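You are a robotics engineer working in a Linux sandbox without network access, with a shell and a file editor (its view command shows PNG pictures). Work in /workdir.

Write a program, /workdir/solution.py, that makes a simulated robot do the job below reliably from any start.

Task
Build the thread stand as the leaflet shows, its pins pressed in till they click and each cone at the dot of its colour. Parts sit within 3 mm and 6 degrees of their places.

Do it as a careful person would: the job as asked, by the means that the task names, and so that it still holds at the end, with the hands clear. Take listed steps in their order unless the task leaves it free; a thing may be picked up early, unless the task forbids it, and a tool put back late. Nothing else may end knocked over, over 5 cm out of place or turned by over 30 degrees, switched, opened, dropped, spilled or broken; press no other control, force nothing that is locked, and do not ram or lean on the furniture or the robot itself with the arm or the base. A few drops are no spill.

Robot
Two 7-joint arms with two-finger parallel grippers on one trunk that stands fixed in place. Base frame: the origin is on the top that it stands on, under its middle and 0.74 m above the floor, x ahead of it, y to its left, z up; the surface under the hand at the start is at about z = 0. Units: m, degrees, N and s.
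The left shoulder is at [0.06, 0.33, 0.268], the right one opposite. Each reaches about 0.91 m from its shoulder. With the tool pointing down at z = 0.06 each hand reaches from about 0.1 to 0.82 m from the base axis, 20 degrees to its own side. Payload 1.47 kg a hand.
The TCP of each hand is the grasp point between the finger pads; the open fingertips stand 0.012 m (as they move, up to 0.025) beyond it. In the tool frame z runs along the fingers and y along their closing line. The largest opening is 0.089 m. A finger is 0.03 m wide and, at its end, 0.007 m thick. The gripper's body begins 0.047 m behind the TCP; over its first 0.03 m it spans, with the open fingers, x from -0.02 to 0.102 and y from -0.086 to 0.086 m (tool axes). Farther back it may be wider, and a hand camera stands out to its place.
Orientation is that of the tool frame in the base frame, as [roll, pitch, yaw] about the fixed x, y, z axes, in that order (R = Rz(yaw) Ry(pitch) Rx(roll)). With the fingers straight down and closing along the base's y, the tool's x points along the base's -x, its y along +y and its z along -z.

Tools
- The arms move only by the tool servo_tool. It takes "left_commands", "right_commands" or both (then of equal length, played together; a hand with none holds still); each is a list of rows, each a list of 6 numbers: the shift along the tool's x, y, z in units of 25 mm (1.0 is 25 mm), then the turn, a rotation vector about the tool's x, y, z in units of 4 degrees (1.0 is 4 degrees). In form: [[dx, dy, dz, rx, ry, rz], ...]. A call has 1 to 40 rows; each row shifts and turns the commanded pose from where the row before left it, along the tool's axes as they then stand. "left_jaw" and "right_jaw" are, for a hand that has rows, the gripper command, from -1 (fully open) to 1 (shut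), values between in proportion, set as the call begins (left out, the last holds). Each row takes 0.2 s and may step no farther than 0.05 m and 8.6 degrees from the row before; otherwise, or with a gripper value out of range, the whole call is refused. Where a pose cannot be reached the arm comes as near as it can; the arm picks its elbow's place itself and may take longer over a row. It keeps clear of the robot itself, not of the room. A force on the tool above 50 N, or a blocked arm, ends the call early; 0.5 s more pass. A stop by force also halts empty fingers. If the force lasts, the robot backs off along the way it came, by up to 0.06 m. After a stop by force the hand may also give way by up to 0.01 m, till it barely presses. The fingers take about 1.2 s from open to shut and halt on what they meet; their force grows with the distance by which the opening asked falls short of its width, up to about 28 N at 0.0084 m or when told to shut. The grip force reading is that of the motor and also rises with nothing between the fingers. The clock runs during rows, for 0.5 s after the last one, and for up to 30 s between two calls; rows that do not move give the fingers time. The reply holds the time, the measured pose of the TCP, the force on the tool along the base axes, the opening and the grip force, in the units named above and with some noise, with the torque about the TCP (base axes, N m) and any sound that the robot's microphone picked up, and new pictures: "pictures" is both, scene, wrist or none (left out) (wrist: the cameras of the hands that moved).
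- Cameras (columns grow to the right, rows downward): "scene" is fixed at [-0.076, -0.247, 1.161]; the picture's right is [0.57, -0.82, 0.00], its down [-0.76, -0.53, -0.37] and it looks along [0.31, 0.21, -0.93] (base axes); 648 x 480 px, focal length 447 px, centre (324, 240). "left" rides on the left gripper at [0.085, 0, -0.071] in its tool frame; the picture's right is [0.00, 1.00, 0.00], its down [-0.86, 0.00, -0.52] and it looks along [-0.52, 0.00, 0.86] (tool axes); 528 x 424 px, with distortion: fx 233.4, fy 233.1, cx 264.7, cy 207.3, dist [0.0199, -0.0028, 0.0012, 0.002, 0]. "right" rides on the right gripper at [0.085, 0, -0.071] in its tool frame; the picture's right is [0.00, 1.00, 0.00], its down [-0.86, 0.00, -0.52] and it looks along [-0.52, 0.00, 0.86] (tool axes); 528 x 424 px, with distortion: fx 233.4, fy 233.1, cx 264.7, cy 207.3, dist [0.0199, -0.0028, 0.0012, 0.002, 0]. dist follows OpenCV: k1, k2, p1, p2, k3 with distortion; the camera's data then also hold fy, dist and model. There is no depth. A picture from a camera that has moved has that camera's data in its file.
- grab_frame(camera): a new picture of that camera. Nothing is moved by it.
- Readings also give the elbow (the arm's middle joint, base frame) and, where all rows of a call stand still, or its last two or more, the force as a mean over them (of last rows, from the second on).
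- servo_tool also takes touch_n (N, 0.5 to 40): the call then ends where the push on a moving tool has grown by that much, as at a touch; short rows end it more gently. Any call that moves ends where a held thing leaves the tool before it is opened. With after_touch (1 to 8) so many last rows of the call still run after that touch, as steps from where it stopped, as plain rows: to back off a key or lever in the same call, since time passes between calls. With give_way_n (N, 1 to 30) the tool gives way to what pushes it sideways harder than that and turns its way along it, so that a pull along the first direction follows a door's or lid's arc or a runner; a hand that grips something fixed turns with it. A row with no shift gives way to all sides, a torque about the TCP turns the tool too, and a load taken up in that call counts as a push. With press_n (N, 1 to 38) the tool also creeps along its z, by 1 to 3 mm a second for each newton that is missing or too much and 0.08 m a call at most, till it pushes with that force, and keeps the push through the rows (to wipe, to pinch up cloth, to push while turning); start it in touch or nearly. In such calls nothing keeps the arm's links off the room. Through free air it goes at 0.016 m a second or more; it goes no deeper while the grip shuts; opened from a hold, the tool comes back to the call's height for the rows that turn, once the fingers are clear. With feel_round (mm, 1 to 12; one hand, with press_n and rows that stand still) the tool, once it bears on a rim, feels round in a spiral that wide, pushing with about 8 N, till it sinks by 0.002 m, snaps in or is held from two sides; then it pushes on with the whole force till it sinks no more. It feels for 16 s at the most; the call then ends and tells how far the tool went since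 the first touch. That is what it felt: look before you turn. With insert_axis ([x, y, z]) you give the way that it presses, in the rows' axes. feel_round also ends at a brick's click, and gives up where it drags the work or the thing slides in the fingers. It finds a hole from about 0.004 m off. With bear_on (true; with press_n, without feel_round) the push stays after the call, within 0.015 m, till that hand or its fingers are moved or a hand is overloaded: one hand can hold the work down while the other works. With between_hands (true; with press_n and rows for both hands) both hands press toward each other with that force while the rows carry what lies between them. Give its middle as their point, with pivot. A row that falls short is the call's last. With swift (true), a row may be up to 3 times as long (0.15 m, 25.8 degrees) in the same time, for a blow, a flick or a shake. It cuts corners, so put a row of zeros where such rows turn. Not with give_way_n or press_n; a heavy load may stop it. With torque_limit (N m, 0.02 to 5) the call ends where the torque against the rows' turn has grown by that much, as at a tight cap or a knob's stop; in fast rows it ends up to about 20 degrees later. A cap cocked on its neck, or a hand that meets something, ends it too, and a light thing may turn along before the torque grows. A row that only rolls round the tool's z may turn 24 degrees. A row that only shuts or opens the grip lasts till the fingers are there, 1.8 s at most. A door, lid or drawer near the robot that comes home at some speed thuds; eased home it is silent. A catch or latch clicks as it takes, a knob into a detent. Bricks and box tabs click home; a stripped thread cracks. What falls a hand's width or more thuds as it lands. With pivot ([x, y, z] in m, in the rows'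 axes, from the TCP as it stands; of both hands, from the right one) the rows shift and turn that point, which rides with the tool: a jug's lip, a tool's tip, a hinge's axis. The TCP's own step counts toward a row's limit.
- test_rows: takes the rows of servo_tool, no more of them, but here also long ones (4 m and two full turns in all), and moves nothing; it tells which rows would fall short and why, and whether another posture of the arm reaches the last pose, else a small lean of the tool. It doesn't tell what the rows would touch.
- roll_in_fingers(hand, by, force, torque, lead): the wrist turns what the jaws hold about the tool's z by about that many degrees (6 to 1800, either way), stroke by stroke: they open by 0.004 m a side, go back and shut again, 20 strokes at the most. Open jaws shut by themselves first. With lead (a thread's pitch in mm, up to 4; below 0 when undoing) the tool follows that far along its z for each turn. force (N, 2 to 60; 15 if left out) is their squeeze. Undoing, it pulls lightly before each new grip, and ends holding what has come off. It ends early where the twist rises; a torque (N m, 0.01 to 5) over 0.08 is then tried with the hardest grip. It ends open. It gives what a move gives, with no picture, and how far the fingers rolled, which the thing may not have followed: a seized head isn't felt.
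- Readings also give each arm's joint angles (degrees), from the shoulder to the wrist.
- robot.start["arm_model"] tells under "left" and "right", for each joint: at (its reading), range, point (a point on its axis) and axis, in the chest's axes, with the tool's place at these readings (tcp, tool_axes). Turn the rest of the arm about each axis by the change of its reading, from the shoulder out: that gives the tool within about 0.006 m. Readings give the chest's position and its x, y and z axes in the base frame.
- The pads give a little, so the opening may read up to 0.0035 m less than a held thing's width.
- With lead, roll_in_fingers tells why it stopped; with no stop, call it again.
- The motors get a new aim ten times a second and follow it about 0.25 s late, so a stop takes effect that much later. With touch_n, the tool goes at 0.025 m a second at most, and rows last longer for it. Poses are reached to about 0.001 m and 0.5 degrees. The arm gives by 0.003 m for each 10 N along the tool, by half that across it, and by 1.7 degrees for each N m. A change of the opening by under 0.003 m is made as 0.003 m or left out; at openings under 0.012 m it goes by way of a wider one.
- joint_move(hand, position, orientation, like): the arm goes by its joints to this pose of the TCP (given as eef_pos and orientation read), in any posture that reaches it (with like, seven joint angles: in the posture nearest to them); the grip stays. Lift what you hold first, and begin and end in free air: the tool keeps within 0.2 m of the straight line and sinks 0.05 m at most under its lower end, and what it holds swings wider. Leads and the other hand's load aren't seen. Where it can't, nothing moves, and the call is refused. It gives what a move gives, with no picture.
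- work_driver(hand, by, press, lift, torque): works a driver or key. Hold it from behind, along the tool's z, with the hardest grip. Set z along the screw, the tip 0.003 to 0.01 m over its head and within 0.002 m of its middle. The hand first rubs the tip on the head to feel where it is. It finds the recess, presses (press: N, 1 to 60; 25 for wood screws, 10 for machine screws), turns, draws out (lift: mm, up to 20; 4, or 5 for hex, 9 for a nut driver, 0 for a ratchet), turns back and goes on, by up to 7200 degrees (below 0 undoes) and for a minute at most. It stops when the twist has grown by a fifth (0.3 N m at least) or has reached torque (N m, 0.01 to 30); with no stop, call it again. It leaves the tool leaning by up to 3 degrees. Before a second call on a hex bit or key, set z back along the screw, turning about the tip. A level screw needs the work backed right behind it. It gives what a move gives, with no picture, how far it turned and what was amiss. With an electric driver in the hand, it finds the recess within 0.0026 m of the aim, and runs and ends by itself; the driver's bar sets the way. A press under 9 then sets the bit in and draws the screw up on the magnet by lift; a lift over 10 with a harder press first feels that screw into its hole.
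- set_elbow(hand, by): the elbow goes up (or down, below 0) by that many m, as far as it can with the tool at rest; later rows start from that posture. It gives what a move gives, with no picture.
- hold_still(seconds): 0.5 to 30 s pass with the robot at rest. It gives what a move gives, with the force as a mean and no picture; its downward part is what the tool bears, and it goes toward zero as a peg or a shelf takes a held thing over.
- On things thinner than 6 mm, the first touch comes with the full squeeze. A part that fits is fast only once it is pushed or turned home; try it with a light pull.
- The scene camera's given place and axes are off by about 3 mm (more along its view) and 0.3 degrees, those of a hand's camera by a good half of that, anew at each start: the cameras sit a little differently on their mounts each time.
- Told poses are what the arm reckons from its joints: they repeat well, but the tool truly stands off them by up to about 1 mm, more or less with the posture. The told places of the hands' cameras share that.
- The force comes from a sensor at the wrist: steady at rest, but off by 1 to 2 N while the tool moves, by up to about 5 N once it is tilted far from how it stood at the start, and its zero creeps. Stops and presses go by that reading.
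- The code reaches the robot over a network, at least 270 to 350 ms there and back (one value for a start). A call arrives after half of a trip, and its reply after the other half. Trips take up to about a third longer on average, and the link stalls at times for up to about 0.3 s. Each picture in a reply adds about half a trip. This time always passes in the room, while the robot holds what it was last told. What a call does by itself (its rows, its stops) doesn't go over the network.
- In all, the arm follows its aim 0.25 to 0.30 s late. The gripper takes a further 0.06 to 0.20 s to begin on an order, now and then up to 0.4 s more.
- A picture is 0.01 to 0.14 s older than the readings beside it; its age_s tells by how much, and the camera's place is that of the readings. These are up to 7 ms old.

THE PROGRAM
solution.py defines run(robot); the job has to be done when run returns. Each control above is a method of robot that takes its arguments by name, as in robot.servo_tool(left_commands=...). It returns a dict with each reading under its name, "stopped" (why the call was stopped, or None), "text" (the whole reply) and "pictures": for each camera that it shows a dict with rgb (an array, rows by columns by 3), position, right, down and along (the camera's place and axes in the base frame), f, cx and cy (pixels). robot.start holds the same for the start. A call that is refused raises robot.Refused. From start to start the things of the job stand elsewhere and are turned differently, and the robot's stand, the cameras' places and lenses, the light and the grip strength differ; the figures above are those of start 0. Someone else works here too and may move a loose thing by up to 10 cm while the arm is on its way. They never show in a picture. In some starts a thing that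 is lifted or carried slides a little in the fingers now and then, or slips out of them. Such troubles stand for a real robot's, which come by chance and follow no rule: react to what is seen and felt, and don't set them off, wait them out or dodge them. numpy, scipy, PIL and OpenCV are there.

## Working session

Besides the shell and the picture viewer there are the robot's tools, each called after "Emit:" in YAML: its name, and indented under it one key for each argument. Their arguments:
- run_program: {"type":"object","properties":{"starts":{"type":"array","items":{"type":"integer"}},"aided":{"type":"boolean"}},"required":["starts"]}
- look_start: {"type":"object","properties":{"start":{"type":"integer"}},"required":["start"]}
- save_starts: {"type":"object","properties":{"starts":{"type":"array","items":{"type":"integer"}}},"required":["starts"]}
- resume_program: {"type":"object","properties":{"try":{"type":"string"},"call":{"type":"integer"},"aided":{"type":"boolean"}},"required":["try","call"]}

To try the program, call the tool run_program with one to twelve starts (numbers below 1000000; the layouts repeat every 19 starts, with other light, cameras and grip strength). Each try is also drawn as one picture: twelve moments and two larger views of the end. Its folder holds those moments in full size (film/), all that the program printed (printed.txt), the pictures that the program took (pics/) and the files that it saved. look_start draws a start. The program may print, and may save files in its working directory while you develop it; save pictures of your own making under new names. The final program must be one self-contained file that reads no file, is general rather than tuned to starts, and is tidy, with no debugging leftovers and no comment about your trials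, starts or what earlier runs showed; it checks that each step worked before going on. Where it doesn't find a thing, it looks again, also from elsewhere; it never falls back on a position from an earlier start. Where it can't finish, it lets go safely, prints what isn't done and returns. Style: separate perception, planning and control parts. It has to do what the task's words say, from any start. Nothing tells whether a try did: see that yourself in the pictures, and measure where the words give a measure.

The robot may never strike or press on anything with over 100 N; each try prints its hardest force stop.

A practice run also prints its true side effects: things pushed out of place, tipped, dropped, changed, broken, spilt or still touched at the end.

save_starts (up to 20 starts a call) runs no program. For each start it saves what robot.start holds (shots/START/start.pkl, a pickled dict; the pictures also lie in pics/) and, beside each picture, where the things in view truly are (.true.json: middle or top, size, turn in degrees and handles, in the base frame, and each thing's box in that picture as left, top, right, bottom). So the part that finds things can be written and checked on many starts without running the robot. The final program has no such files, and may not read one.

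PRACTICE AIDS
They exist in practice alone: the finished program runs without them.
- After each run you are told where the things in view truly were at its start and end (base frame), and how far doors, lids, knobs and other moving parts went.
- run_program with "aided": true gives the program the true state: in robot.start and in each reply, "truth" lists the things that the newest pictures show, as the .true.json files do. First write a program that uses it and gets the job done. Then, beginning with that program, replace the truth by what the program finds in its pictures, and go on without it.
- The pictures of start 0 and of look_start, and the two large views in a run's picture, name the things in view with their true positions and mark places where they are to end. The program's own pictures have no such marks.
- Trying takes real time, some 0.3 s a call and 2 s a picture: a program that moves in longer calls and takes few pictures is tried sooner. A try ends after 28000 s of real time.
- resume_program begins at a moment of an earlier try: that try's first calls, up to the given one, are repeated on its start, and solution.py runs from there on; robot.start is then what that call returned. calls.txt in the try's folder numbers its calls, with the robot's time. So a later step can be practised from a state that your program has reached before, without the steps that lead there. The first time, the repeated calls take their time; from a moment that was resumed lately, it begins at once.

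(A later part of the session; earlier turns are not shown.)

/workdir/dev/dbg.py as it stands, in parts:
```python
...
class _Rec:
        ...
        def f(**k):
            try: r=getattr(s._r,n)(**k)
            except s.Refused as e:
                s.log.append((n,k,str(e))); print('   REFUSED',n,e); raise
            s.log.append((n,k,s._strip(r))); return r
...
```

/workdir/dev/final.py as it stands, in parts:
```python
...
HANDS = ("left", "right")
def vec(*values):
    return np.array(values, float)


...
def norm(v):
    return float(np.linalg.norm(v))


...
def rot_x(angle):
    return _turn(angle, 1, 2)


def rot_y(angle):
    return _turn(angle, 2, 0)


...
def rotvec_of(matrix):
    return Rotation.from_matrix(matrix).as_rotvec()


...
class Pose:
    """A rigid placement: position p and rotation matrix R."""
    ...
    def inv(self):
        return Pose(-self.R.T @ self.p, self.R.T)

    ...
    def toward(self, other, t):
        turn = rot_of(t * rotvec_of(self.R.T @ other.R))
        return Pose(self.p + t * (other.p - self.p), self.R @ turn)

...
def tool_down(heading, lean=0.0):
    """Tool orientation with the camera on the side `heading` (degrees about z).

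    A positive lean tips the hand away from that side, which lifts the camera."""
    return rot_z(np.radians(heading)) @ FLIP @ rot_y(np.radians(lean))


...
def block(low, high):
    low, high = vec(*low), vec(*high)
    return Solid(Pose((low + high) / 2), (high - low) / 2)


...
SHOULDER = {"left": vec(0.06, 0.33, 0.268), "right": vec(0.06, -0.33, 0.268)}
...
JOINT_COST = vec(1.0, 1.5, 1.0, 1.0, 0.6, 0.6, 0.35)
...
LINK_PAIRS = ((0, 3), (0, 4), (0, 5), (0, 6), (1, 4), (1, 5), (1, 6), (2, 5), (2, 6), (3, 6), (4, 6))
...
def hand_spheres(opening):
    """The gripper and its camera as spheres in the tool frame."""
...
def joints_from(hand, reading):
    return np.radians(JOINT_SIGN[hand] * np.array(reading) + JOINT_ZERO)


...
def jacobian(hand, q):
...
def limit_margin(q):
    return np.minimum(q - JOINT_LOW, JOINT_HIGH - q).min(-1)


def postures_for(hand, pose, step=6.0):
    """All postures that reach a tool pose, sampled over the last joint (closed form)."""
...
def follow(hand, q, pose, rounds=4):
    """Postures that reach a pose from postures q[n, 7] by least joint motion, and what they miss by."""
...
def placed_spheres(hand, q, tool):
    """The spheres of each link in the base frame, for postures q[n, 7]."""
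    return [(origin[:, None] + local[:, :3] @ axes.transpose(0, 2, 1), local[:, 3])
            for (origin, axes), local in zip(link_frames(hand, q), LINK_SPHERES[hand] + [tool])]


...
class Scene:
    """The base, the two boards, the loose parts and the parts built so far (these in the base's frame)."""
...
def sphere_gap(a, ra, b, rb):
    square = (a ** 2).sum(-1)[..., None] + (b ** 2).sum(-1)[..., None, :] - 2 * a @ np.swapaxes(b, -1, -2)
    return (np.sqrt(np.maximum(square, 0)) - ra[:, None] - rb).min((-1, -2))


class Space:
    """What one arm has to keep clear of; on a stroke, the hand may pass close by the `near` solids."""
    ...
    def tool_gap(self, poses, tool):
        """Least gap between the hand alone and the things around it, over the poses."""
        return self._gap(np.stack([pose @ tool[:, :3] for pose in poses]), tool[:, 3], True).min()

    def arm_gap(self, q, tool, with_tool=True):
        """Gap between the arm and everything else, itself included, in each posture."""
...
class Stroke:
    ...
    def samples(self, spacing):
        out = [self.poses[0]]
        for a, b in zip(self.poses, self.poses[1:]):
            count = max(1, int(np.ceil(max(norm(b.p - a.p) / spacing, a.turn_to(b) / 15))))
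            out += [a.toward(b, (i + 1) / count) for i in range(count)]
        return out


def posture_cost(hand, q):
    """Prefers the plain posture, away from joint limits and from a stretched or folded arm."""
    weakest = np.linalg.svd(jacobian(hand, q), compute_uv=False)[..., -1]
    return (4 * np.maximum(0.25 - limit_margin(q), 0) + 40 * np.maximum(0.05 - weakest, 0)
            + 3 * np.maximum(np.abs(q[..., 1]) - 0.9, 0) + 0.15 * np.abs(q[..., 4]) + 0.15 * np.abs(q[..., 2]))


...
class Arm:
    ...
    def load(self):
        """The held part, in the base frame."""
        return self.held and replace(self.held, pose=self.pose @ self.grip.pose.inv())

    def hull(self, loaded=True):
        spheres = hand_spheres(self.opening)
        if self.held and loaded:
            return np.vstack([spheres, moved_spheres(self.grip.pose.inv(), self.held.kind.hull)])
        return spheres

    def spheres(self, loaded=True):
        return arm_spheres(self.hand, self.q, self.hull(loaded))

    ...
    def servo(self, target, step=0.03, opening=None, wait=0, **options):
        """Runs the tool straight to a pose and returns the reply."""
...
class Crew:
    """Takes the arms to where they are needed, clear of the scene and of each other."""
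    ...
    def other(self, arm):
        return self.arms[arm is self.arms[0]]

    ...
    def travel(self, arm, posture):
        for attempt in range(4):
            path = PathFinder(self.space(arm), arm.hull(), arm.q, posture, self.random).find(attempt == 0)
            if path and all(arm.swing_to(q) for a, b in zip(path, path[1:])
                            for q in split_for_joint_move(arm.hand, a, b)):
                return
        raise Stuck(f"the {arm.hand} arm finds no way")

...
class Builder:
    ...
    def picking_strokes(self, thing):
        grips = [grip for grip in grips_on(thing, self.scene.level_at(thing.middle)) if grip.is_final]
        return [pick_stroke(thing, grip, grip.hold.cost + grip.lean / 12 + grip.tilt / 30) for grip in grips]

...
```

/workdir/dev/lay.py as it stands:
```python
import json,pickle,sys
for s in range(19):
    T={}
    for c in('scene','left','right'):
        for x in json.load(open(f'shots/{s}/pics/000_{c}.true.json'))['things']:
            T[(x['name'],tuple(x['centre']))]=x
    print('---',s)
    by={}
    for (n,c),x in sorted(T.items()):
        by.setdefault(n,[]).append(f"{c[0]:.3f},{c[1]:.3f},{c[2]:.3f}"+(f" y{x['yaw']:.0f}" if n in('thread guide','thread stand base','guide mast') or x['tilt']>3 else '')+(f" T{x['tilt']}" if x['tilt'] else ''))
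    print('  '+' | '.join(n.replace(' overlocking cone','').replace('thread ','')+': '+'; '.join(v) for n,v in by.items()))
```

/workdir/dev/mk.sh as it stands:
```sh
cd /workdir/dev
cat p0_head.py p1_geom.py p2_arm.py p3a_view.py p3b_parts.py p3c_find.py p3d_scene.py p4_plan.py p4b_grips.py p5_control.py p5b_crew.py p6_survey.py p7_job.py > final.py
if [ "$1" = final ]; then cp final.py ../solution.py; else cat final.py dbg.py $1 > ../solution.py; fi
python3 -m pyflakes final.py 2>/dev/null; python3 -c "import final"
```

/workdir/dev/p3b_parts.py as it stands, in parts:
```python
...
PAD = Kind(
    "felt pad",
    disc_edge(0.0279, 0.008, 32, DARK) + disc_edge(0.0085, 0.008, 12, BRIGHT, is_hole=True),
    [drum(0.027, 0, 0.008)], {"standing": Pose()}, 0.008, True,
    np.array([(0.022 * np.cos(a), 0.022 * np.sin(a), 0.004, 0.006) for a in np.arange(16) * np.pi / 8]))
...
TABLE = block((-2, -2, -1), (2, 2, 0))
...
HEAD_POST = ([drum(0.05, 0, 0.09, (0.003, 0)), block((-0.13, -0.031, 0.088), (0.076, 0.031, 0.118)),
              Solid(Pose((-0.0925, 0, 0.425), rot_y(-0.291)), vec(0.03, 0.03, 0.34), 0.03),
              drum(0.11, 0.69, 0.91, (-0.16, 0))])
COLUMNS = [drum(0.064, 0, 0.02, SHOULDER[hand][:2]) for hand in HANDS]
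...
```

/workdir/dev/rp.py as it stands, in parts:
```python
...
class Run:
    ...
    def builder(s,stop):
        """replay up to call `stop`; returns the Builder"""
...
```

View /workdir/view/a.png

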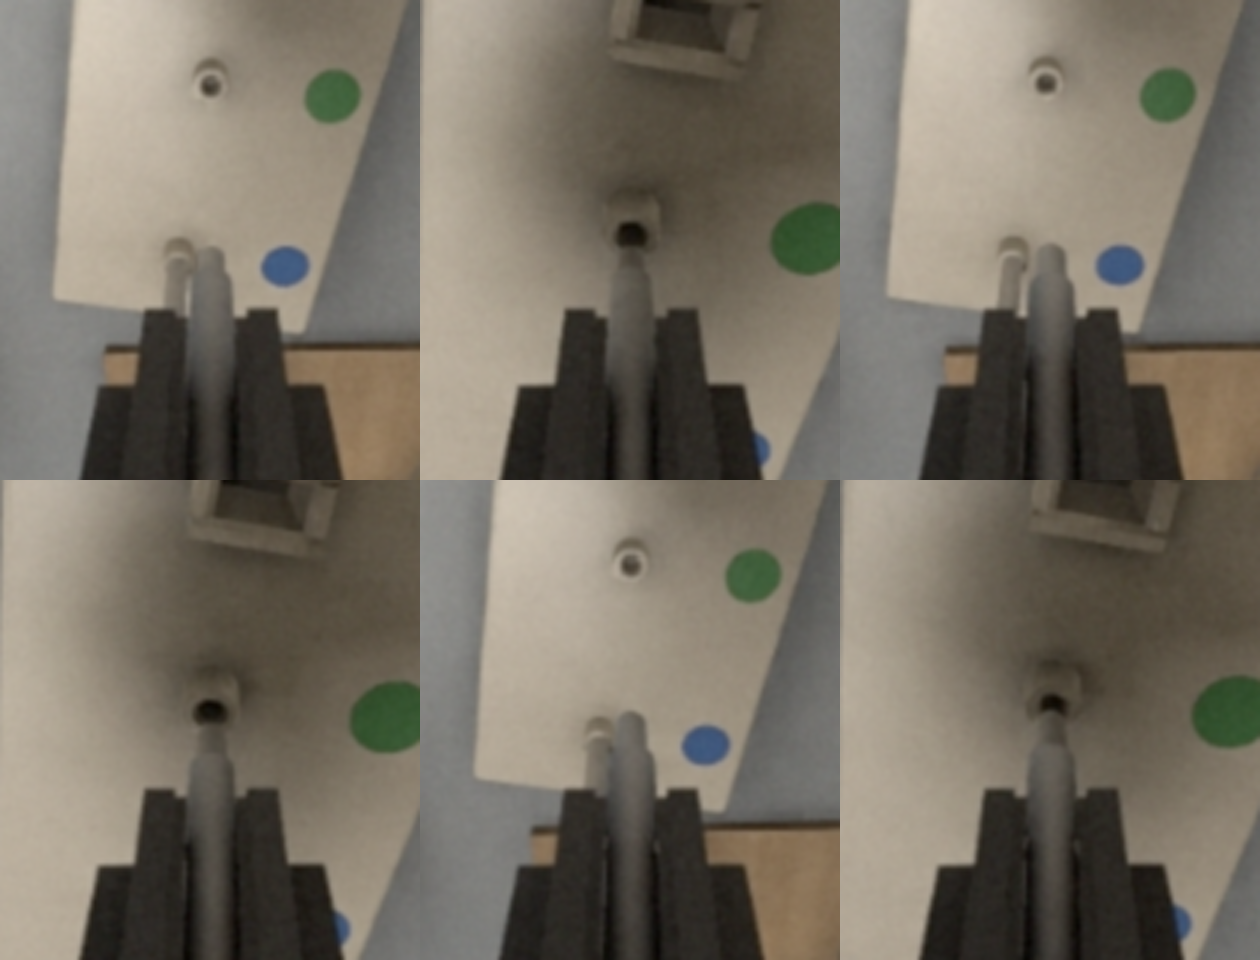

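```bash
cd /workdir/runs; grep -h 'feel_round' 013_*/trace.txt | sed 's/.*\] *//' | sort | uniq -c; echo; grep -A3 'spot felt' 013_start46/trace.txt | head -3 | cut -c1-260; grep -B3 -A2 'felt pad 2: neither' 013_start46/trace.txt | head -8| cut -c1-200;  grep -B6 -A1 'no way' 013_start49/trace.txt | head -10| cut -c1-200; grep -B3 -A3 'no way' 013_start47/trace.txt | head -14| cut -c1-200; grep -B4 -A3 'out of reach' 013_start50/trace.txt | head -12| cut -c1-200
```

```text
      2 
     10 | heard: snap | stopped in row 3 (left hand): it sank and bears again, or is held from two sides; the commanded pose is now the measured one
      9 | stopped in row 3 (left hand): it sank and bears again, or is held from two sides; the commanded pose is now the measured one

   . #32 spot felt pad/st [332.6 410.3  12.7] s0.94/77; felt pad/st [332.5 520.1  12.7] s0.91/112; felt pad/st [244.5 520.3  13. ] s0.90/125; felt pad/st [244.5 410.4  13.3] s0.89/127
   . #32 spot cone holder/st [419.3 431.1  29.8] s0.79/150; cone holder/st [437.8 634.4  20.6] s0.77/153; cone holder/st [419.5 498.1  29.6] s0.76/153; cone holder/st [419.2 364.2  29.4] s0.75/126
   . #38 adjust_board cone board/st [ 364.1 -205.    -0.6] s0.81/171 d [ 1.5  0.7 -0.6]
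   . #117 sight_base [ 0.5 -0.3 -1.9] s0.85/159
   . #117 verify felt pad/st [418.9  38.8  19.8] s0.82/69 d [ 1.4 -0.5  0.7]
felt pad 1: done
felt pad 2: neither hand can get at the felt pad
felt pad 2: neither hand can get at the felt pad
   . #119 sight felt pad/st [332.5 520.3  12.7] s0.91/42 d [0.1 0.1 0. ]
   . #120 sight felt pad/st [332.3 520.1  13. ] s0.86/84 d [-0.3 -0.1  0.2]
   . #149 verify felt pad/st [262.1 -68.1  20. ] s0.82/71 d [ 0.1 -0.3  0.1]
felt pad 2: done
   . #173 sight felt pad/st [245.4 270.2  12.5] s0.93/41 d [ 0.8 -0.6  0.5]
   . #174 sight felt pad/st [245.4 270.2  13.7] s0.77/82 d [-0.  -0.   1.2]
   . #175 feel_to 5N left -0.0 z 0.0347 F[0.3, 0.4, -0.2] w0.0719 click False
   . #176 close_on right w0.0499 lean 0 tilt 0 hold (0, 0, 0.004)
felt pad 3: the left arm finds no way
felt pad 3: the left arm finds no way
felt pad 3: the left arm finds no way
felt pad 3: the left arm finds no way
   . #38 sight spool pin/in [499.3 363.9  57.3] s0.77/74 d [-0.  -0.  -0.3]
   . #39 feel_to 5N left -0.5 z 0.0723 F[0.3, -0.2, 0.2] w0.0267 click False
   . #40 close_on left w0.0087 lean 0 tilt 0 hold (0, 0, 0.052)
spool pin 1: the left arm finds no way
spool pin 1: the left arm finds no way
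spool pin 1: the left arm finds no way
   . #64 look held d[-1.1 -0.6  0.1] r[ 0.4 -1.1  0. ] s0.79/12 w0.0087
   . #64 sight_base [-0.2 -0.8 -0.8] s0.90/180
   . #65 look held d[-3.5 -0.9  1.7] r[ 0.   0.7 -0. ] s0.79/17 w0.0087
   REFUSED joint_move it found no way there; nothing moved
   REFUSED joint_move it found no way there; nothing moved
   REFUSED joint_move it found no way there; nothing moved
   REFUSED joint_move it found no way there; nothing moved
cone 1: the right hand did not get where it should (out of reach)
   REFUSED joint_move it found no way there; nothing moved
cone 1: the right hand did not get where it should (out of reach)
   REFUSED joint_move it found no way there; nothing moved
cone 1: the right hand did not get where it should (out of reach)
   REFUSED joint_move it found no way there; nothing moved
cone 1: the right hand did not get where it should (out of reach)
   REFUSED joint_move it found no way there; nothing moved
```

```bash
cd /workdir/dev; ./py <<'E'
R=Run('013_start46'); B=R.builder(len(R.log)-1); sc=B.scene; cr=B.crew
print([(t.kind.name,t.middle) for t in sc.loose if t.kind is PAD])
th=[t for t in sc.loose if t.kind is PAD][0]; arm=cr.arms[0]
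space=cr.space(arm,near=[th]); S=B.picking_strokes(th); print(len(S))
import collections
def why(space,stroke):
    q=postures_for(space.hand,stroke.poses[0]); n0=len(q)
    g=space.tool_gap(stroke.samples(0.012),stroke.tool)
    if not n0 or g<0.002: return f'n{n0} toolgap {g:.3f}'
    o=f'n{n0}:'
    for pose in stroke.samples(0.04):
        b=q; q,m=follow(space.hand,q,pose); gap=space.arm_gap(q,stroke.tool,False)
        c=[m<3e-4,gap>0.002,limit_margin(q)>np.radians(4),np.abs(q-b).max(1)<0.5]; f=np.all(c,0)
        o+=f' [{f.sum()} {"/".join(str((~x).sum()) for x in c)} {gap.max()*1e3:.0f}]'
        q=q[f]
        if not len(q): break
    return o
for s in sorted(S,key=lambda s:s.cost)[:54:2]: print(round(s.cost,1),round(s.grip.lean),round(np.degrees(s.poses[1].yaw)),why(space,s))
E
```

```text
[('felt pad', array([0.24, 0.41, 0.01]))]
18
0.0 0 90 n82: [82 0/0/0/0 36] [79 0/0/3/0 36] [58 9/3/12/0 36] [36 3/6/15/0 36] [20 5/2/9/6 36] [0 18/0/0/2 36]
0.0 0 130 n89: [89 0/0/0/0 36] [87 0/1/2/0 36] [64 8/4/16/0 36] [43 3/6/14/0 36] [25 8/2/10/8 36] [2 21/0/0/2 36] [0 2/0/0/0 36]
0.0 0 170 n81: [62 0/19/0/0 36] [59 0/0/3/0 36] [41 6/4/10/0 36] [27 2/1/12/0 36] [19 1/0/6/6 36] [0 17/0/0/3 36]
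0.0 0 -150 n84: [53 0/31/0/0 34] [52 0/0/1/0 34] [40 5/0/8/0 34] [24 2/1/13/0 34] [15 3/0/6/3 34] [0 14/0/0/1 34]
0.0 0 -110 n83: [80 0/3/0/0 36] [76 0/1/4/0 36] [58 5/0/15/0 36] [39 2/5/14/0 36] [23 7/2/9/8 36] [2 19/0/0/2 36] [0 2/0/0/0 36]
0.0 0 -70 n87: [87 0/0/0/0 36] [81 0/0/6/0 36] [60 8/4/11/0 36] [40 3/4/16/0 36] [27 2/2/10/8 36] [0 25/0/0/4 36]
0.0 0 -30 n82: [82 0/0/0/0 36] [79 0/0/3/0 36] [58 9/3/12/0 36] [36 3/6/15/0 36] [20 5/2/9/6 36] [0 18/0/0/2 36]
0.0 0 10 n85: [85 0/0/0/0 36] [83 0/1/2/0 36] [62 8/4/14/0 36] [41 3/6/14/0 36] [25 8/2/8/8 36] [2 21/0/0/2 36] [0 2/0/0/0 36]
0.0 0 50 n81: [81 0/0/0/0 36] [77 0/0/4/0 36] [54 8/4/13/0 36] [35 3/5/14/0 36] [29 2/2/4/4 36] [0 27/0/2/4 36]
```

```bash
cd /workdir/dev; ./py <<'E'
# reach map, tool down, near left shoulder: number of postures at grip height & best smallest singular value
for z in (0.024,0.033,0.06,0.104):
  print('z',z)
  for r in np.arange(0.12,0.27,0.01):
    pose=Pose(SHOULDER['left']*vec(1,1,0)+vec(r,0,z),tool_down(90))
    q=postures_for('left',pose,2.0)
    if not len(q): print(f' r{r:.2f} none'); continue
    sv=np.linalg.svd(jacobian('left',q),compute_uv=False)[:,-1]
    sp=Space('left',[TABLE]+HEAD_POST+COLUMNS,[],np.zeros((0,4))); g=sp.arm_gap(q,hand_spheres(0.07),False)
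    ok=g>0.002
    k=np.argmax(np.where(ok,np.minimum(sv/0.05,limit_margin(q)/0.25),-1))
    print(f' r{r:.2f} n{len(q)} ok{ok.sum()} best sv {sv[k]:.3f} gap {g[k]*1e3:.0f} q',np.degrees(q[k]).round())
E
```

```text
z 0.024
 r0.12 n132 ok0 best sv 0.043 gap -50 q [  97.   31. -122.    3. -126.  -33.   12.]
 r0.13 n142 ok0 best sv 0.052 gap -42 q [  90.   39. -114.    3. -117.  -40.    4.]
 r0.14 n150 ok82 best sv 0.035 gap 4 q [-98.  23. 118.   9. 133. -29. 156.]
 r0.15 n154 ok82 best sv 0.038 gap 14 q [-92.  26. 112.  10. 128. -31. 160.]
 r0.16 n152 ok80 best sv 0.043 gap 24 q [ -93.  -29.   73.   11. -123.  -34.   16.]
 r0.17 n150 ok75 best sv 0.048 gap 34 q [ -96.  -32.   77.   12. -120.  -36.   14.]
 r0.18 n154 ok141 best sv 0.051 gap 36 q [ -99.  -33.   80.   14. -119.  -38.   14.]
 r0.19 n152 ok142 best sv 0.059 gap 36 q [-102.  -37.   83.   15. -116.  -41.   12.]
 r0.20 n162 ok145 best sv 0.063 gap 36 q [-104.  -39.   85.   17. -114.  -43.   12.]
 r0.21 n186 ok160 best sv 0.069 gap 3 q [  75.   41.  -93.   19. -113.  -45.   12.]
 r0.22 n200 ok178 best sv 0.077 gap 6 q [  73.   47.  -91.   20. -109.  -51.   10.]
 r0.23 n244 ok228 best sv 0.081 gap 13 q [  72.   50.  -90.   22. -107.  -54.   10.]
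 r0.24 n245 ok234 best sv 0.089 gap 17 q [  71.   60.  -89.   24. -103.  -62.    8.]
 r0.25 n245 ok235 best sv 0.094 gap 24 q [  70.   65.  -89.   26. -100.  -67.    8.]
 r0.26 n251 ok238 best sv 0.094 gap 34 q [  69.   63.  -88.   28. -102.  -65.   10.]
 r0.27 n253 ok242 best sv 0.094 gap 36 q [-113.  -61.   93.   30. -103.  -63.   12.]
z 0.033
 r0.12 n132 ok0 best sv 0.048 gap -49 q [  98.   36. -123.    3. -127.  -38.   12.]
 r0.13 n142 ok0 best sv 0.057 gap -41 q [  90.   45. -115.    3. -118.  -46.    4.]
 r0.14 n150 ok86 best sv 0.037 gap 4 q [ -77.  -24.   57.   10. -138.  -30.   30.]
 r0.15 n154 ok90 best sv 0.041 gap 14 q [-96.  27. 116.  11. 132. -33. 156.]
 r0.16 n152 ok90 best sv 0.045 gap 24 q [-91.  30. 111.  12. 127. -36. 160.]
 r0.17 n150 ok93 best sv 0.049 gap 34 q [ -93.  -32.   73.   13. -124.  -38.   18.]
 r0.18 n154 ok143 best sv 0.054 gap 36 q [ -96.  -35.   77.   15. -121.  -40.   16.]
 r0.19 n152 ok142 best sv 0.061 gap 36 q [ -99.  -38.   80.   16. -118.  -43.   14.]
 r0.20 n162 ok147 best sv 0.065 gap 3 q [  79.   40.  -98.   18. -116.  -45.   14.]
 r0.21 n182 ok158 best sv 0.074 gap 5 q [  77.   45.  -95.   19. -113.  -49.   12.]
 r0.22 n200 ok178 best sv 0.079 gap 10 q [  75.   47.  -94.   21. -112.  -51.   12.]
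 r0.23 n244 ok232 best sv 0.084 gap 17 q [  73.   49.  -92.   23. -110.  -54.   12.]
 r0.24 n245 ok234 best sv 0.091 gap 20 q [  72.   57.  -91.   24. -106.  -61.   10.]
 r0.25 n245 ok235 best sv 0.095 gap 27 q [  71.   61.  -91.   26. -104.  -65.   10.]
 r0.26 n251 ok239 best sv 0.095 gap 36 q [  69.   59.  -89.   29. -105.  -63.   12.]
 r0.27 n251 ok241 best sv 0.099 gap 36 q [  68.   63.  -89.   31. -103.  -67.   12.]
z 0.06
 r0.12 n134 ok0 best sv 0.060 gap -50 q [  95.   53. -124.    3. -126.  -55.    8.]
 r0.13 n146 ok0 best sv 0.066 gap -41 q [  87.   64. -116.    3. -117.  -65.    0.]
 r0.14 n154 ok96 best sv 0.047 gap 4 q [ -61.  -25.   45.   13. -148.  -35.   44.]
 r0.15 n154 ok99 best sv 0.050 gap 14 q [-107.   29.  126.   13.  140.  -38.  146.]
 r0.16 n152 ok102 best sv 0.053 gap 24 q [-100.   33.  120.   14.  135.  -41.  152.]
 r0.17 n150 ok113 best sv 0.058 gap 34 q [-94.  36. 115.  15. 130. -44. 156.]
 r0.18 n148 ok140 best sv 0.061 gap 9 q [  91.   38. -111.   16. -127.  -46.   22.]
 r0.19 n160 ok147 best sv 0.066 gap 18 q [  87.   40. -108.   18. -125.  -48.   20.]
 r0.20 n178 ok155 best sv 0.072 gap 18 q [  84.   43. -105.   19. -122.  -51.   18.]
 r0.21 n192 ok167 best sv 0.075 gap 36 q [ -98.  -44.   77.   21. -120.  -52.   18.]
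 r0.22 n224 ok207 best sv 0.084 gap 23 q [  79.   49. -101.   22. -117.  -56.   16.]
 r0.23 n249 ok235 best sv 0.089 gap 29 q [  77.   50.  -99.   24. -116.  -58.   16.]
 r0.24 n247 ok235 best sv 0.094 gap 34 q [  75.   52.  -97.   26. -115.  -59.   16.]
 r0.25 n247 ok237 best sv 0.104 gap 36 q [  73.   58.  -96.   28. -111.  -65.   14.]
 r0.26 n251 ok241 best sv 0.103 gap 36 q [-108.  -56.   85.   30. -112.  -64.   16.]
 r0.27 n249 ok243 best sv 0.101 gap 36 q [  71.   55.  -93.   32. -113.  -62.   18.]
z 0.104
 r0.12 n154 ok0 best sv 0.059 gap -16 q [ -78.   87.  125.    3.  126.  -88. -170.]
 r0.13 n154 ok0 best sv 0.065 gap -6 q [ -76.   88.  123.    4.  123.  -91. -170.]
 r0.14 n154 ok99 best sv 0.064 gap 4 q [-132.   31.  147.   16.  157.  -45.  126.]
 r0.15 n152 ok102 best sv 0.064 gap 14 q [-123.   32.  140.   17.  152.  -46.  132.]
 r0.16 n150 ok107 best sv 0.066 gap 24 q [-111.   36.  132.   18.  144.  -50.  142.]
 r0.17 n164 ok123 best sv 0.069 gap 34 q [-103.   40.  126.   19.  139.  -53.  148.]
 r0.18 n182 ok168 best sv 0.073 gap 9 q [  98.   43. -122.   20. -135.  -55.   28.]
 r0.19 n198 ok183 best sv 0.076 gap 36 q [ -86.  -44.   62.   21. -133.  -57.   26.]
 r0.20 n226 ok210 best sv 0.083 gap 28 q [  89.   49. -115.   22. -128.  -61.   22.]
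 r0.21 n257 ok241 best sv 0.089 gap 36 q [  86.   52. -112.   23. -125.  -63.   20.]
 r0.22 n257 ok241 best sv 0.092 gap 36 q [  84.   52. -110.   25. -124.  -64.   20.]
 r0.23 n257 ok240 best sv 0.099 gap 36 q [  80.   56. -108.   27. -121.  -68.   18.]
 r0.24 n257 ok242 best sv 0.098 gap 36 q [-100.  -54.   74.   29. -122.  -66.   20.]
 r0.25 n255 ok242 best sv 0.097 gap 36 q [-102.  -52.   76.   31. -122.  -65.   22.]
 r0.26 n255 ok244 best sv 0.100 gap 36 q [  76.   54. -103.   33. -121.  -66.   22.]
 r0.27 n255 ok252 best sv 0.098 gap 36 q [  75.   52. -101.   35. -122.  -65.   24.]
```

```bash
cd /workdir/dev; ./py <<'E'
def dump(name,a,b):
    R=Run(name); print('==',name)
    for i in range(a,min(b,len(R.log))):
        n,k,r=R.log[i]
        h=k.get('hand') or ('left' if 'left_commands' in k else 'right')
        like=np.degrees(joints_from(h,k['like'])).round() if 'like' in k else ''
        if isinstance(r,str): print(i,h[0],'REFUSED',like,np.round(k['position'],3)); continue
        print(i,h[0],n[:5],like,'->',np.degrees(joints_from(h,r[h+'_joint angles'])).round(),r[h+'_eef_pos'],(r['stopped'] or '')[:60], [l[:150] for l in r['text'].splitlines() if 'short' in l or 'reach' in l])
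dump('013_start47',41,52)
R=Run('013_start50'); i=[i for i,(n,k,r) in enumerate(R.log) if isinstance(r,str)]; print(i[:30])
j=[x for x in i if x>200][0]
dump('013_start50',j-3,j+10)
dump('013_start49',176,184)
E
```

```text
== 013_start47
41 l servo  -> [-13.  -5.  17.  56.   2.  60. -87.] [0.4987, 0.3641, 0.2152]  []
42 r joint [-13. -23. -20.  68.  -8.  90.  88.] -> [-15. -23. -19.  68.  -7.  90.  87.] [0.3351, -0.5623, 0.3885]  []
43 l joint [-95.   1.  55.  60.  -1.  60. -80.] -> [-60.   0.  20.  60.  -0.  60. -81.] [0.4163, 0.0287, 0.209]  []
44 l joint [-80.   1.  36.  54. -10.  60. -88.] -> [-61.   1.  16.  54.  -9.  59. -88.] [0.345, 0.0128, 0.1629]  []
45 l joint [-95.   1.  55.  60.  -1.  60. -80.] -> [-58.   1.  18.  60.  -0.  60. -80.] [0.417, 0.0296, 0.209]  []
46 l joint [-59.  -1.  23.  61.   6.  58. -86.] -> [-55.  -1.  19.  61.   6.  58. -86.] [0.458, 0.0621, 0.2304]  []
47 l joint [-95.   1.  55.  60.  -1.  60. -80.] -> [-57.   1.  17.  60.  -0.  60. -80.] [0.4166, 0.0295, 0.2088]  []
48 l joint [-89.  -1.  50.  58.   2.  66. -74.] -> [-56.  -0.  17.  58.   1.  67. -74.] [0.3908, 0.0666, 0.1912]  []
49 l joint [-95.   1.  55.  60.  -1.  60. -80.] -> [-56.   1.  16.  60.  -0.  60. -80.] [0.4171, 0.029, 0.2087]  []
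50 l joint [-84.  -1.  45.  59.  -2.  65. -71.] -> [-55.  -0.  17.  58.  -2.  65. -71.] [0.3963, 0.0565, 0.1978]  []
51 l joint [-72.  -1.  37.  62.  -1.  64. -72.] -> [-53.  -1.  18.  62.  -1.  64. -72.] [0.433, 0.0639, 0.2244]  []
[237, 239, 241, 243, 245, 247, 249, 251, 253, 255, 257]
== 013_start50
234 r joint [ 17. -46. -18.  23.  91.  -1. -92.] -> [ 15. -45. -17.  22.  91.  -0. -91.] [0.4689, -0.4012, 0.3325]  []
235 r joint [ 24. -47. -19.  22. 109. -18. -92.] -> [ 23. -46. -19.  22. 109. -17. -92.] [0.4321, -0.4118, 0.2862]  []
236 r joint [ 32. -47. -20.  21. 127. -35. -92.] -> [ 31. -48. -20.  21. 126. -34. -92.] [0.3673, -0.3998, 0.2313]  []
237 r REFUSED [ 46. -49. -22.  20. 162. -68. -92.] [ 0.17 -0.33  0.19]
238 r joint [ 39. -48. -21.  21. 144. -51. -92.] -> [ 40. -49. -22.  20. 143. -51. -91.] [0.277, -0.3691, 0.1916]  []
239 r REFUSED [ 46. -49. -22.  20. 162. -68. -92.] [ 0.17 -0.33  0.19]
240 r joint [ 43. -49. -22.  20. 153. -60. -91.] -> [ 43. -49. -22.  20. 153. -60. -91.] [0.2244, -0.3511, 0.1844]  []
241 r REFUSED [ 46. -49. -22.  20. 162. -68. -92.] [ 0.17 -0.33  0.19]
242 r joint [ 44. -49. -22.  20. 157. -64. -92.] -> [ 44. -48. -22.  20. 157. -64. -91.] [0.1972, -0.342, 0.1848]  []
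243 r REFUSED [ 46. -49. -22.  20. 162. -68. -92.] [ 0.17 -0.33  0.19]
244 r servo  -> [ 45. -49. -22.  20. 159. -65. -92.] [0.1869, -0.3388, 0.1868]  ["right hand out of reach, approached as far as the arm can: row 1 (row 1: the arm would meet the robot's body; short by 0.018 m and 4.0 degrees)"]
245 r REFUSED [ 46. -49. -22.  20. 162. -68. -92.] [ 0.17 -0.33  0.19]
246 r servo  -> [ 45. -49. -22.  20. 159. -65. -92.] [0.187, -0.3389, 0.1868]  ["right hand out of reach, approached as far as the arm can: row 1 (row 1: the arm would meet the robot's body; short by 0.018 m and 4.0 degrees)"]
== 013_start49
176 r servo  -> [-151.  -71. -110.   98.  -68.   74.  -65.] [0.2454, 0.27, 0.0352]  []
177 r servo  -> [-150.  -62. -101.  105.  -60.   88.  -69.] [0.2451, 0.2702, 0.1764]  []
```

```bash
cd /workdir/dev; ./py <<'E'
R=Run('013_start50'); r=R.log[246][2]; q=joints_from('right',r['right_joint angles']); print(r['right_orientation'],r['right_opening'])
print([l for l in r['text'].splitlines() if 'joint' in l or 'reach' in l])
for op in (r['right_opening'],0.06,0.089):
    L=placed_spheres('right',q[None],hand_spheres(op))
    print(op,{p:round(sphere_gap(*L[p[0]],*L[p[1]])[0]*1e3) for p in LINK_PAIRS})
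# smallest self gaps reached in all logs
best={}
for d in sorted(glob.glob('/workdir/runs/01[0-3]_*')):
    try: log=pickle.load(open(d+'/log.pkl','rb'))
    except Exception: continue
    for h in HANDS:
        rs=[r for n,k,r in log if isinstance(r,dict) and h+'_joint angles' in r]
        Q=np.array([joints_from(h,r[h+'_joint angles']) for r in rs]); L=placed_spheres(h,Q,hand_spheres(0.06))
        for p in LINK_PAIRS:
            g=sphere_gap(*L[p[0]],*L[p[1]]); best.setdefault(p,[]).append((round(g.min()*1e3),d[-2:],h[0]))
for p in best: print(p,sorted(best[p])[:5])
E
python3 lay.py 2>/dev/null | cut -c1-260 | head -40
```

```text
[-177.7, -2.9, -50.1] 0.0887
['left_joint angles: [18.1, -21.7, 1.4, 112.2, 0.5, 89.4, 139.3]', 'right_joint angles: [45.1, -48.6, -22.2, 159.8, 159.1, -65.3, -91.8]', "right hand out of reach, approached as far as the arm can: row 1 (row 1: the arm would meet the robot's body; short by 0.018 m and 4.0 degrees)", "right joints allow a turn about the tool's z of: [0.0, 0.0]"]
0.0887 {(0, 3): 149, (0, 4): 129, (0, 5): 54, (0, 6): 24, (1, 4): 105, (1, 5): 54, (1, 6): 25, (2, 5): 166, (2, 6): 186, (3, 6): 103, (4, 6): 46}
0.06 {(0, 3): 149, (0, 4): 129, (0, 5): 54, (0, 6): 25, (1, 4): 105, (1, 5): 54, (1, 6): 25, (2, 5): 166, (2, 6): 186, (3, 6): 103, (4, 6): 46}
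0.089 {(0, 3): 149, (0, 4): 129, (0, 5): 54, (0, 6): 24, (1, 4): 105, (1, 5): 54, (1, 6): 25, (2, 5): 166, (2, 6): 186, (3, 6): 103, (4, 6): 46}Traceback (most recent call last):
  File "/tmp/_s.py", line 14, in <module>
    rs=[r for n,k,r in log if isinstance(r,dict) and h+'_joint angles' in r]
              ^^^^^
ValueError: too many values to unpack (expected 3)
```

```bash
cd /workdir/dev; ./py <<'E'
best={}
for d in sorted(glob.glob('/workdir/runs/01[1-3]_*')):
    try: log=pickle.load(open(d+'/log.pkl','rb'))
    except Exception: continue
    for h in HANDS:
        rs=[e[2] for e in log if isinstance(e[2],dict) and h+'_joint angles' in e[2]]
        Q=np.array([joints_from(h,r[h+'_joint angles']) for r in rs]); L=placed_spheres(h,Q,hand_spheres(0.06))
        for p in LINK_PAIRS:
            g=sphere_gap(*L[p[0]],*L[p[1]]); best.setdefault(p,[]).append((round(g.min()*1e3),d[-2:],h[0]))
for p in best: print(p,sorted(best[p])[:5])
E
cat lay.py; cat py; ls ../shots | tr '\n' ' '; cat ../shots/12/pics/000_scene.true.json | head -c 900
```

```text
(0, 3) [(93, '48', 'l'), (94, '50', 'l'), (95, '39', 'r'), (98, '46', 'l'), (102, '47', 'l')]
(0, 4) [(67, '39', 'r'), (70, '48', 'l'), (70, '50', 'l'), (71, '46', 'l'), (74, '39', 'l')]
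(0, 5) [(38, '48', 'r'), (47, '48', 'l'), (48, '50', 'l'), (54, '50', 'r'), (64, '39', 'r')]
(0, 6) [(25, '50', 'r'), (26, 't7', 'r'), (29, '48', 'r'), (30, '39', 'r'), (33, '41', 'l')]
(1, 4) [(40, '41', 'l'), (42, '51', 'l'), (44, '46', 'l'), (45, '47', 'l'), (51, '42', 'l')]
(1, 5) [(20, '48', 'l'), (33, '42', 'l'), (38, '48', 'r'), (41, '47', 'l'), (46, '41', 'l')]
(1, 6) [(16, '42', 'l'), (17, '41', 'l'), (19, '47', 'l'), (23, '43', 'l'), (24, '48', 'l')]
(2, 5) [(161, '48', 'r'), (166, '50', 'r'), (168, '39', 'r'), (168, '48', 'l'), (169, '50', 'l')]
(2, 6) [(171, '39', 'r'), (171, '49', 'r'), (174, '48', 'r'), (179, '51', 'l'), (184, '41', 'l')]
(3, 6) [(70, '51', 'l'), (79, '41', 'l'), (82, '48', 'r'), (83, '43', 'l'), (85, '51', 'r')]
(4, 6) [(46, '17', 'l'), (46, '17', 'r'), (46, '39', 'l'), (46, '39', 'r'), (46, '41', 'l')]
import json,pickle,sys
for s in range(19):
    T={}
    for c in('scene','left','right'):
        for x in json.load(open(f'shots/{s}/pics/000_{c}.true.json'))['things']:
            T[(x['name'],tuple(x['centre']))]=x
    print('---',s)
    by={}
    for (n,c),x in sorted(T.items()):
        by.setdefault(n,[]).append(f"{c[0]:.3f},{c[1]:.3f},{c[2]:.3f}"+(f" y{x['yaw']:.0f}" if n in('thread guide','thread stand base','guide mast') or x['tilt']>3 else '')+(f" T{x['tilt']}" if x['tilt'] else ''))
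    print('  '+' | '.join(n.replace(' overlocking cone','').replace('thread ','')+': '+'; '.join(v) for n,v in by.items()))
#!/bin/sh
# usage: dev/py <<'E' ... E   (runs with rp imported)
(echo "import sys; sys.path.insert(0,'/workdir/dev')"; echo "from rp import *"; cat) > /tmp/_s.py; cd /workdir; python3 /tmp/_s.py "$@"
0 1 10 11 12 13 14 15 16 17 18 2 3 4 5 6 7 8 9 {"time_s": 0.0, "things": [{"name": "thread stand base", "centre": [0.274, -0.051, 0.024], "size": [0.345, 0.12, 0.047], "yaw": -164.0, "tilt": 0, "foot_top_z": [0.0, 0.047], "box": [263, 255, 369, 334]}, {"name": "felt pad", "centre": [0.195, 0.37, 0.013], "size": [0.054, 0.054, 0.008], "yaw": -90.0, "tilt": 0, "foot_top_z": [0.009, 0.017], "box": [152, 247, 178, 259]}, {"name": "cone holder", "centre": [0.392, 0.494, 0.02], "size": [0.037, 0.039, 0.04], "yaw": -148.0, "tilt": 0, "foot_top_z": [0.0, 0.04], "box": [194, 214, 209, 233]}, {"name": "blue overlocking cone", "centre": [0.17, -0.332, 0.064], "size": [0.053, 0.056, 0.11], "yaw": 0.0, "tilt": 0, "foot_top_z": [0.009, 0.119], "box": [444, 281, 467, 365]}, {"name": "cone holder", "centre": [0.37, 0.348, 0.029], "size": [0.037, 0.039, 0.04], "yaw": -90.0, "tilt": 0, "foot_top_z": [0.009, 0.049], "box": [224, 222, 240, 241]}, {"name
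```

```bash
cd /workdir; python3 - <<'E'
import json,numpy as np
for s in range(19):
    T={}
    for c in('scene','left','right'):
        for x in json.load(open(f'shots/{s}/pics/000_{c}.true.json'))['things']:
            T[(x['name'],tuple(x['centre']))]=x
    o=[]
    for (n,c),x in sorted(T.items()):
        if 'overlocking' in n:
            r=np.hypot(c[0]-.06,c[1]+.33); o.append(f"{n[0]}({c[0]*1e3:.0f},{c[1]*1e3:.0f})"+(f"r{r*1e3:.0f}" if r<.17 else '')+(f"T{x['tilt']}y{x['yaw']:.0f}" if x['tilt']>3 else ''))
        if 'guide'==n[-5:]: g=f"G({c[0]*1e3:.0f},{c[1]*1e3:.0f},{c[2]*1e3:.0f})y{x['yaw']:.0f}T{x['tilt']}"
        if 'base' in n: b=f"B({c[0]*1e3:.0f},{c[1]*1e3:.0f})y{x['yaw']:.0f}"
    print(s,b,g,' '.join(o))
E
```

```text
0 B(245,-28)y-18 G(266,-526,22)y18T1 g(375,-415) y(378,-345)
1 B(302,-102)y-17 G(338,-588,22)y174T1 b(200,-485) g(345,-503) r(230,-368) y(387,-391)
2 B(282,-69)y139 G(301,-590,13)y9T180 b(205,-422) g(329,-419) r(256,-314) y(389,-328)
3 B(276,-54)y-19 G(315,-556,23)y0T0 b(108,-449)r128 g(295,-474) r(215,-365)r159 y(310,-374)
4 B(283,100)y-27 G(365,-306,23)y0T0 b(116,-177)r163 g(375,-215) r(234,-110) y(300,-193)
5 B(273,-44)y15 G(365,-506,23)y0T0 b(266,-428) g(356,-443) r(228,-186)T95y0 y(386,-301)
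6 B(278,-123)y79 G(365,-556,23)y0T0 g(308,-470) r(265,-365) y(396,-414)
7 B(246,30)y-157 G(365,-456,23)y0T0 b(226,-355)r168 g(375,-365) r(265,-265) y(354,-267)
8 B(294,90)y160 G(365,-306,23)y0T0 b(86,-166)r166 g(293,-244) r(265,-115) y(374,-168)
9 B(304,100)y150 G(318,-334,22)y156T1 g(348,-218) y(375,-115)
10 B(254,-17)y-150 G(309,-458,23)y-1T0 b(201,-393)r154 g(288,-382) y(331,-280)
11 B(250,-121)y-98 G(275,-576,22)y-171T2 b(245,-482) g(339,-487) r(265,-365) y(412,-355)
12 B(274,-51)y-164 G(318,-450,23)y1T0 b(170,-332)r110 g(288,-365) y(356,-259)
13 B(310,-170)y-90 G(365,-606,23)y0T0 b(99,-497) g(325,-520) r(227,-401) y(349,-416)
14 B(252,-8)y133 G(266,-468,22)y12T1 b(237,-389) g(335,-375) r(252,-259) y(346,-277)
15 B(293,103)y171 G(365,-306,23)y0T0 g(375,-215) r(180,-2)T95y84 y(395,-95)
16 B(260,-172)y85 G(365,-606,23)y0T0 b(231,-529) g(347,-536) r(230,-419) y(339,-403)
17 B(318,-128)y16 G(365,-606,23)y2T0 b(258,-547) g(371,-514) r(257,-419) y(406,-415)
18 B(260,-120)y-90 G(315,-556,23)y0T0 b(215,-453) g(321,-488) r(215,-365)r159 y(286,-334)
```

```bash
cd /workdir/dev; cat > x1.py <<'E'
import re
def _run(robot):
    np.set_printoptions(suppress=True,precision=1,linewidth=200)
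    sc=Scene(); cr=Crew(robot,sc); cr.unseen=[block((0.0,-1,0),(1,1,0.15)),block((0.52,-1,0),(1,1,0.29)),block((-2,0.62,-1),(2,2,2))]
    L,Rr=cr.arms
    def probe(arm,poses,other=False):
        rows=[]; prev=arm.pose
        for p in poses:
            m=prev.inv()@p; rows.append([*(m.p/0.025).tolist(),*(np.degrees(rotvec_of(m.R))/4).tolist()]); prev=p
        t=robot.test_rows(**{arm.hand+'_commands':rows})['text']
        m=re.search(r'rows? (\d+)',t)
        if not m or 'short' not in t: return 'free '+t[:60].replace('\n',' ')
        k=int(m.group(1))-1; q=arm.q[None]; prev=arm.pose
        for p in poses[:k+1]:
            for s in np.linspace(0,1,6)[1:]: q,_=follow(arm.hand,q,prev.toward(p,s))
            prev=p
        S=placed_spheres(arm.hand,q,arm.hull()); g={p:round(sphere_gap(*S[p[0]],*S[p[1]])[0]*1e3) for p in LINK_PAIRS}
        o=cr.other(arm).spheres(); go=[round(sphere_gap(c,r,o[:,:3],o[:,3])[0]*1e3) for c,r in S[4:]]
        why=re.search(r'\(row \d+: ([^;)]*)',t)
        return f"k{k} p{poses[k].p*1e3} {({p:v for p,v in g.items() if v<46})} other{go} {why.group(1) if why else t[:200]}"
    def go(arm,pose,want=None,**k):
        Q=postures_for(arm.hand,pose); sp=cr.space(arm)
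        if want: Q=Q[want(Q)]
        Q=Q[sp.arm_gap(Q,arm.hull())>0.03] if len(Q) else Q
        if not len(Q): return False
        q=Q[np.argmin(posture_cost(arm.hand,Q)+0.3*np.linalg.norm((Q-arm.q)*JOINT_COST,axis=1))]
        try: cr.travel(arm,q)
        except Stuck as e: print(e); return False
        return True
    first=True
    for lean in (0,20):
      for h in range(0,360,45):
        Rm=rot_y(np.radians(lean))@tool_down(h)
        if go(Rr,Pose((0.23,-0.33,0.24),Rm),lambda Q:Q[:,5]<-0.5):
            for z in (0.2,0.105):
                print('col',lean,h,z,probe(Rr,[Pose((0.23-0.003*i,-0.33,z),Rm) for i in range(40)]))
    go(Rr,Pose((0.35,-0.33,0.35),tool_down(0)),lambda Q:Q[:,5]>0.5)
    M=vec(0.36,0,0.27)
    for tiltA,tiltB in ((45,45),(30,30)):
      for hA,opA in ((0,0.0),(0,0.03)):
        RA=rot_x(np.radians(-tiltA))@tool_down(90)
        print('A',go(L,Pose(M,RA))); L.servo(L.aim,opening=opA,wait=1)
        for hB in (-90,0):
          RB=rot_x(np.radians(tiltB))@tool_down(hB)
          print('B',go(Rr,Pose(M-0.15*RB[:,2],RB)))
          for opB in (0.0,0.028):
            Rr.servo(Rr.aim,opening=opB,wait=1)
            print('hand',tiltA,opA,hB,opB,'gap',[round(float(x),3) for x in [0]],probe(Rr,[Pose(M-(0.13-0.003*i)*RB[:,2],RB) for i in range(40)]))
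        go(Rr,Pose((0.35,-0.33,0.35),tool_down(0)))
E
sh mk.sh x1.py
```

```text
(no output)
```

Emit:
run_program:
  starts: [8]
  aided: true

```text
start 8: the program ran to its end; ended at 160 s after 112 calls; force stops 0; side effects: none; picture: runs/014_start8/film.png
truly, at the start (base frame, m): thread stand base middle [0.294, 0.09, 0.024], turned 160.0 degrees; felt pad middle [0.245, 0.52, 0.013], turned -90.0 degrees; cone holder middle [0.438, 0.634, 0.02], turned -2.0 degrees; blue overlocking cone middle [0.086, -0.166, 0.055], turned 67.0 degrees; felt pad middle [0.245, 0.41, 0.013], turned -90.0 degrees; cone holder middle [0.42, 0.498, 0.029], turned -90.0 degrees; green overlocking cone middle [0.293, -0.244, 0.064], turned -3.0 degrees; felt pad middle [0.333, 0.52, 0.013], turned -90.0 degrees; cone holder middle [0.42, 0.431, 0.029], turned -90.0 degrees; red overlocking cone middle [0.265, -0.115, 0.064], turned -90.0 degrees; felt pad middle [0.333, 0.41, 0.013], turned -90.0 degrees; cone holder middle [0.42, 0.364, 0.029], turned -90.0 degrees; yellow overlocking cone middle [0.374, -0.168, 0.064], turned -165.0 degrees; guide mast middle [0.49, -0.185, 0.109], turned -90.0 degrees; thread guide middle [0.365, -0.306, 0.023], turned 0.0 degrees; spool pin middle [0.5, 0.565, 0.057], turned -90.0 degrees
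truly, at the end (base frame, m): thread stand base middle [0.294, 0.09, 0.024], turned 160.0 degrees; felt pad middle [0.245, 0.52, 0.013], turned -90.0 degrees; cone holder middle [0.438, 0.634, 0.02], turned -2.0 degrees; blue overlocking cone middle [0.086, -0.166, 0.055], turned 67.0 degrees; felt pad middle [0.245, 0.41, 0.013], turned -90.0 degrees; cone holder middle [0.42, 0.498, 0.029], turned -90.0 degrees; green overlocking cone middle [0.293, -0.244, 0.064], turned -3.0 degrees; felt pad middle [0.333, 0.52, 0.013], turned -90.0 degrees; cone holder middle [0.42, 0.431, 0.029], turned -90.0 degrees; red overlocking cone middle [0.265, -0.115, 0.064], turned -90.0 degrees; felt pad middle [0.333, 0.41, 0.013], turned -90.0 degrees; cone holder middle [0.42, 0.364, 0.029], turned -90.0 degrees; yellow overlocking cone middle [0.374, -0.168, 0.064], turned -165.0 degrees; guide mast middle [0.49, -0.185, 0.109], turned -90.0 degrees; thread guide middle [0.365, -0.306, 0.023], turned 0.0 degrees; spool pin middle [0.5, 0.565, 0.057], turned -90.0 degrees
hand 30 0.03 -90 0.028 gap [0.0] free every row is in reach
B True
hand 30 0.03 0 0.0 gap [0.0] free every row is in reach
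hand 30 0.03 0 0.028 gap [0.0] free every row is in reach cpu 4
```

```bash
cd /workdir; grep -v REFUSED runs/014_start8/trace.txt | cut -c1-200
```

```text
col 0 0 0.2 k14 p[ 188. -330.  200.] {(0, 6): 18, (1, 6): 18} other[405, 453, 450] the arm would meet the robot's body
col 0 0 0.105 k19 p[ 173. -330.  105.] {(0, 5): 20, (0, 6): -1, (1, 5): 20, (1, 6): 16} other[393, 439, 474] the arm would meet the robot's body
col 0 45 0.2 free every row is in reach
col 0 45 0.105 k20 p[ 170. -330.  105.] {(0, 5): 17, (0, 6): 12, (1, 5): 17, (1, 6): 22} other[395, 418, 483] the arm would meet the robot's body
col 0 90 0.2 k4 p[ 218. -330.  200.] {(0, 6): 17, (1, 6): 17} other[414, 465, 430] the arm would meet the robot's body
col 0 90 0.105 k6 p[ 212. -330.  105.] {(0, 6): 11} other[404, 455, 452] the arm would meet the robot's body
col 0 135 0.2 free every row is in reach
col 0 135 0.105 k17 p[ 179. -330.  105.] {(0, 5): 26, (0, 6): 12, (1, 5): 26, (1, 6): 31} other[395, 442, 464] the arm would meet the robot's body
col 0 225 0.2 free every row is in reach
col 0 225 0.105 k18 p[ 176. -330.  105.] {(0, 5): 23, (0, 6): 10, (1, 5): 23, (1, 6): 28} other[394, 439, 489] the arm would meet the robot's body
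col 0 270 0.2 k3 p[ 221. -330.  200.] {(0, 6): 20, (1, 6): 20} other[413, 462, 476] the arm would meet the robot's body
col 0 270 0.105 k6 p[ 212. -330.  105.] {(0, 6): 11} other[402, 450, 491] the arm would meet the robot's body
col 0 315 0.2 free every row is in reach
col 0 315 0.105 k19 p[ 173. -330.  105.] {(0, 5): 20, (0, 6): 14, (1, 5): 20, (1, 6): 25} other[392, 430, 492] the arm would meet the robot's body
col 20 0 0.2 free every row is in reach
col 20 0 0.105 k30 p[ 140. -330.  105.] {(0, 6): 2, (1, 6): 18} other[407, 458, 473] the arm would meet the robot's body
col 20 45 0.2 k23 p[ 161. -330.  200.] {(0, 6): 11, (1, 6): 24, (4, 6): 45} other[413, 450, 462] the arm would meet the robot's body
col 20 45 0.105 k20 p[ 170. -330.  105.] {(0, 6): 19} other[410, 451, 486] the arm would meet the robot's body
col 20 90 0.2 free every row is in reach
col 20 90 0.105 k15 p[ 185. -330.  105.] {(0, 6): 10, (1, 6): 43} other[454, 506, 454] the arm would meet the robot's body
col 20 135 0.2 k24 p[ 158. -330.  200.] {(0, 6): 9, (1, 6): 17} other[416, 463, 439] the arm would meet the robot's body
col 20 135 0.105 k19 p[ 173. -330.  105.] {(0, 6): 22} other[420, 474, 460] the arm would meet the robot's body
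col 20 180 0.2 free every row is in reach
col 20 180 0.105 k15 p[ 185. -330.  105.] {(0, 6): -4, (1, 6): 13} other[431, 488, 481] the arm would meet the robot's body
col 20 225 0.2 k22 p[ 164. -330.  200.] {(0, 6): 14, (1, 6): 23} other[421, 471, 462] the arm would meet the robot's body
col 20 225 0.105 k20 p[ 170. -330.  105.] {(0, 6): 19} other[428, 484, 486] the arm would meet the robot's body
col 20 270 0.2 free every row is in reach
col 20 270 0.105 k15 p[ 185. -330.  105.] {(0, 6): 10, (1, 6): 43} other[440, 498, 495] the arm would meet the robot's body
col 20 315 0.2 k24 p[ 158. -330.  200.] {(0, 6): 9, (1, 6): 22} other[417, 466, 477] the arm would meet the robot's body
col 20 315 0.105 k19 p[ 173. -330.  105.] {(0, 6): 22} other[426, 482, 496] the arm would meet the robot's body
A True
B True
hand 45 0.0 -90 0.0 gap [0.0] free every row is in reach
hand 45 0.0 -90 0.028 gap [0.0] free every row is in reach
B True
hand 45 0.0 0 0.0 gap [0.0] free every row is in reach
hand 45 0.0 0 0.028 gap [0.0] free every row is in reach
A True
B True
hand 45 0.03 -90 0.0 gap [0.0] free every row is in reach
hand 45 0.03 -90 0.028 gap [0.0] free every row is in reach
B True
hand 45 0.03 0 0.0 gap [0.0] free every row is in reach
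hand 45 0.03 0 0.028 gap [0.0] free every row is in reach
A True
B True
hand 30 0.0 -90 0.0 gap [0.0] free every row is in reach
hand 30 0.0 -90 0.028 gap [0.0] free every row is in reach
B True
hand 30 0.0 0 0.0 gap [0.0] free every row is in reach
hand 30 0.0 0 0.028 gap [0.0] free every row is in reach
A True
B True
hand 30 0.03 -90 0.0 gap [0.0] free every row is in reach
hand 30 0.03 -90 0.028 gap [0.0] free every row is in reach
B True
hand 30 0.03 0 0.0 gap [0.0] free every row is in reach
hand 30 0.03 0 0.028 gap [0.0] free every row is in reach
```

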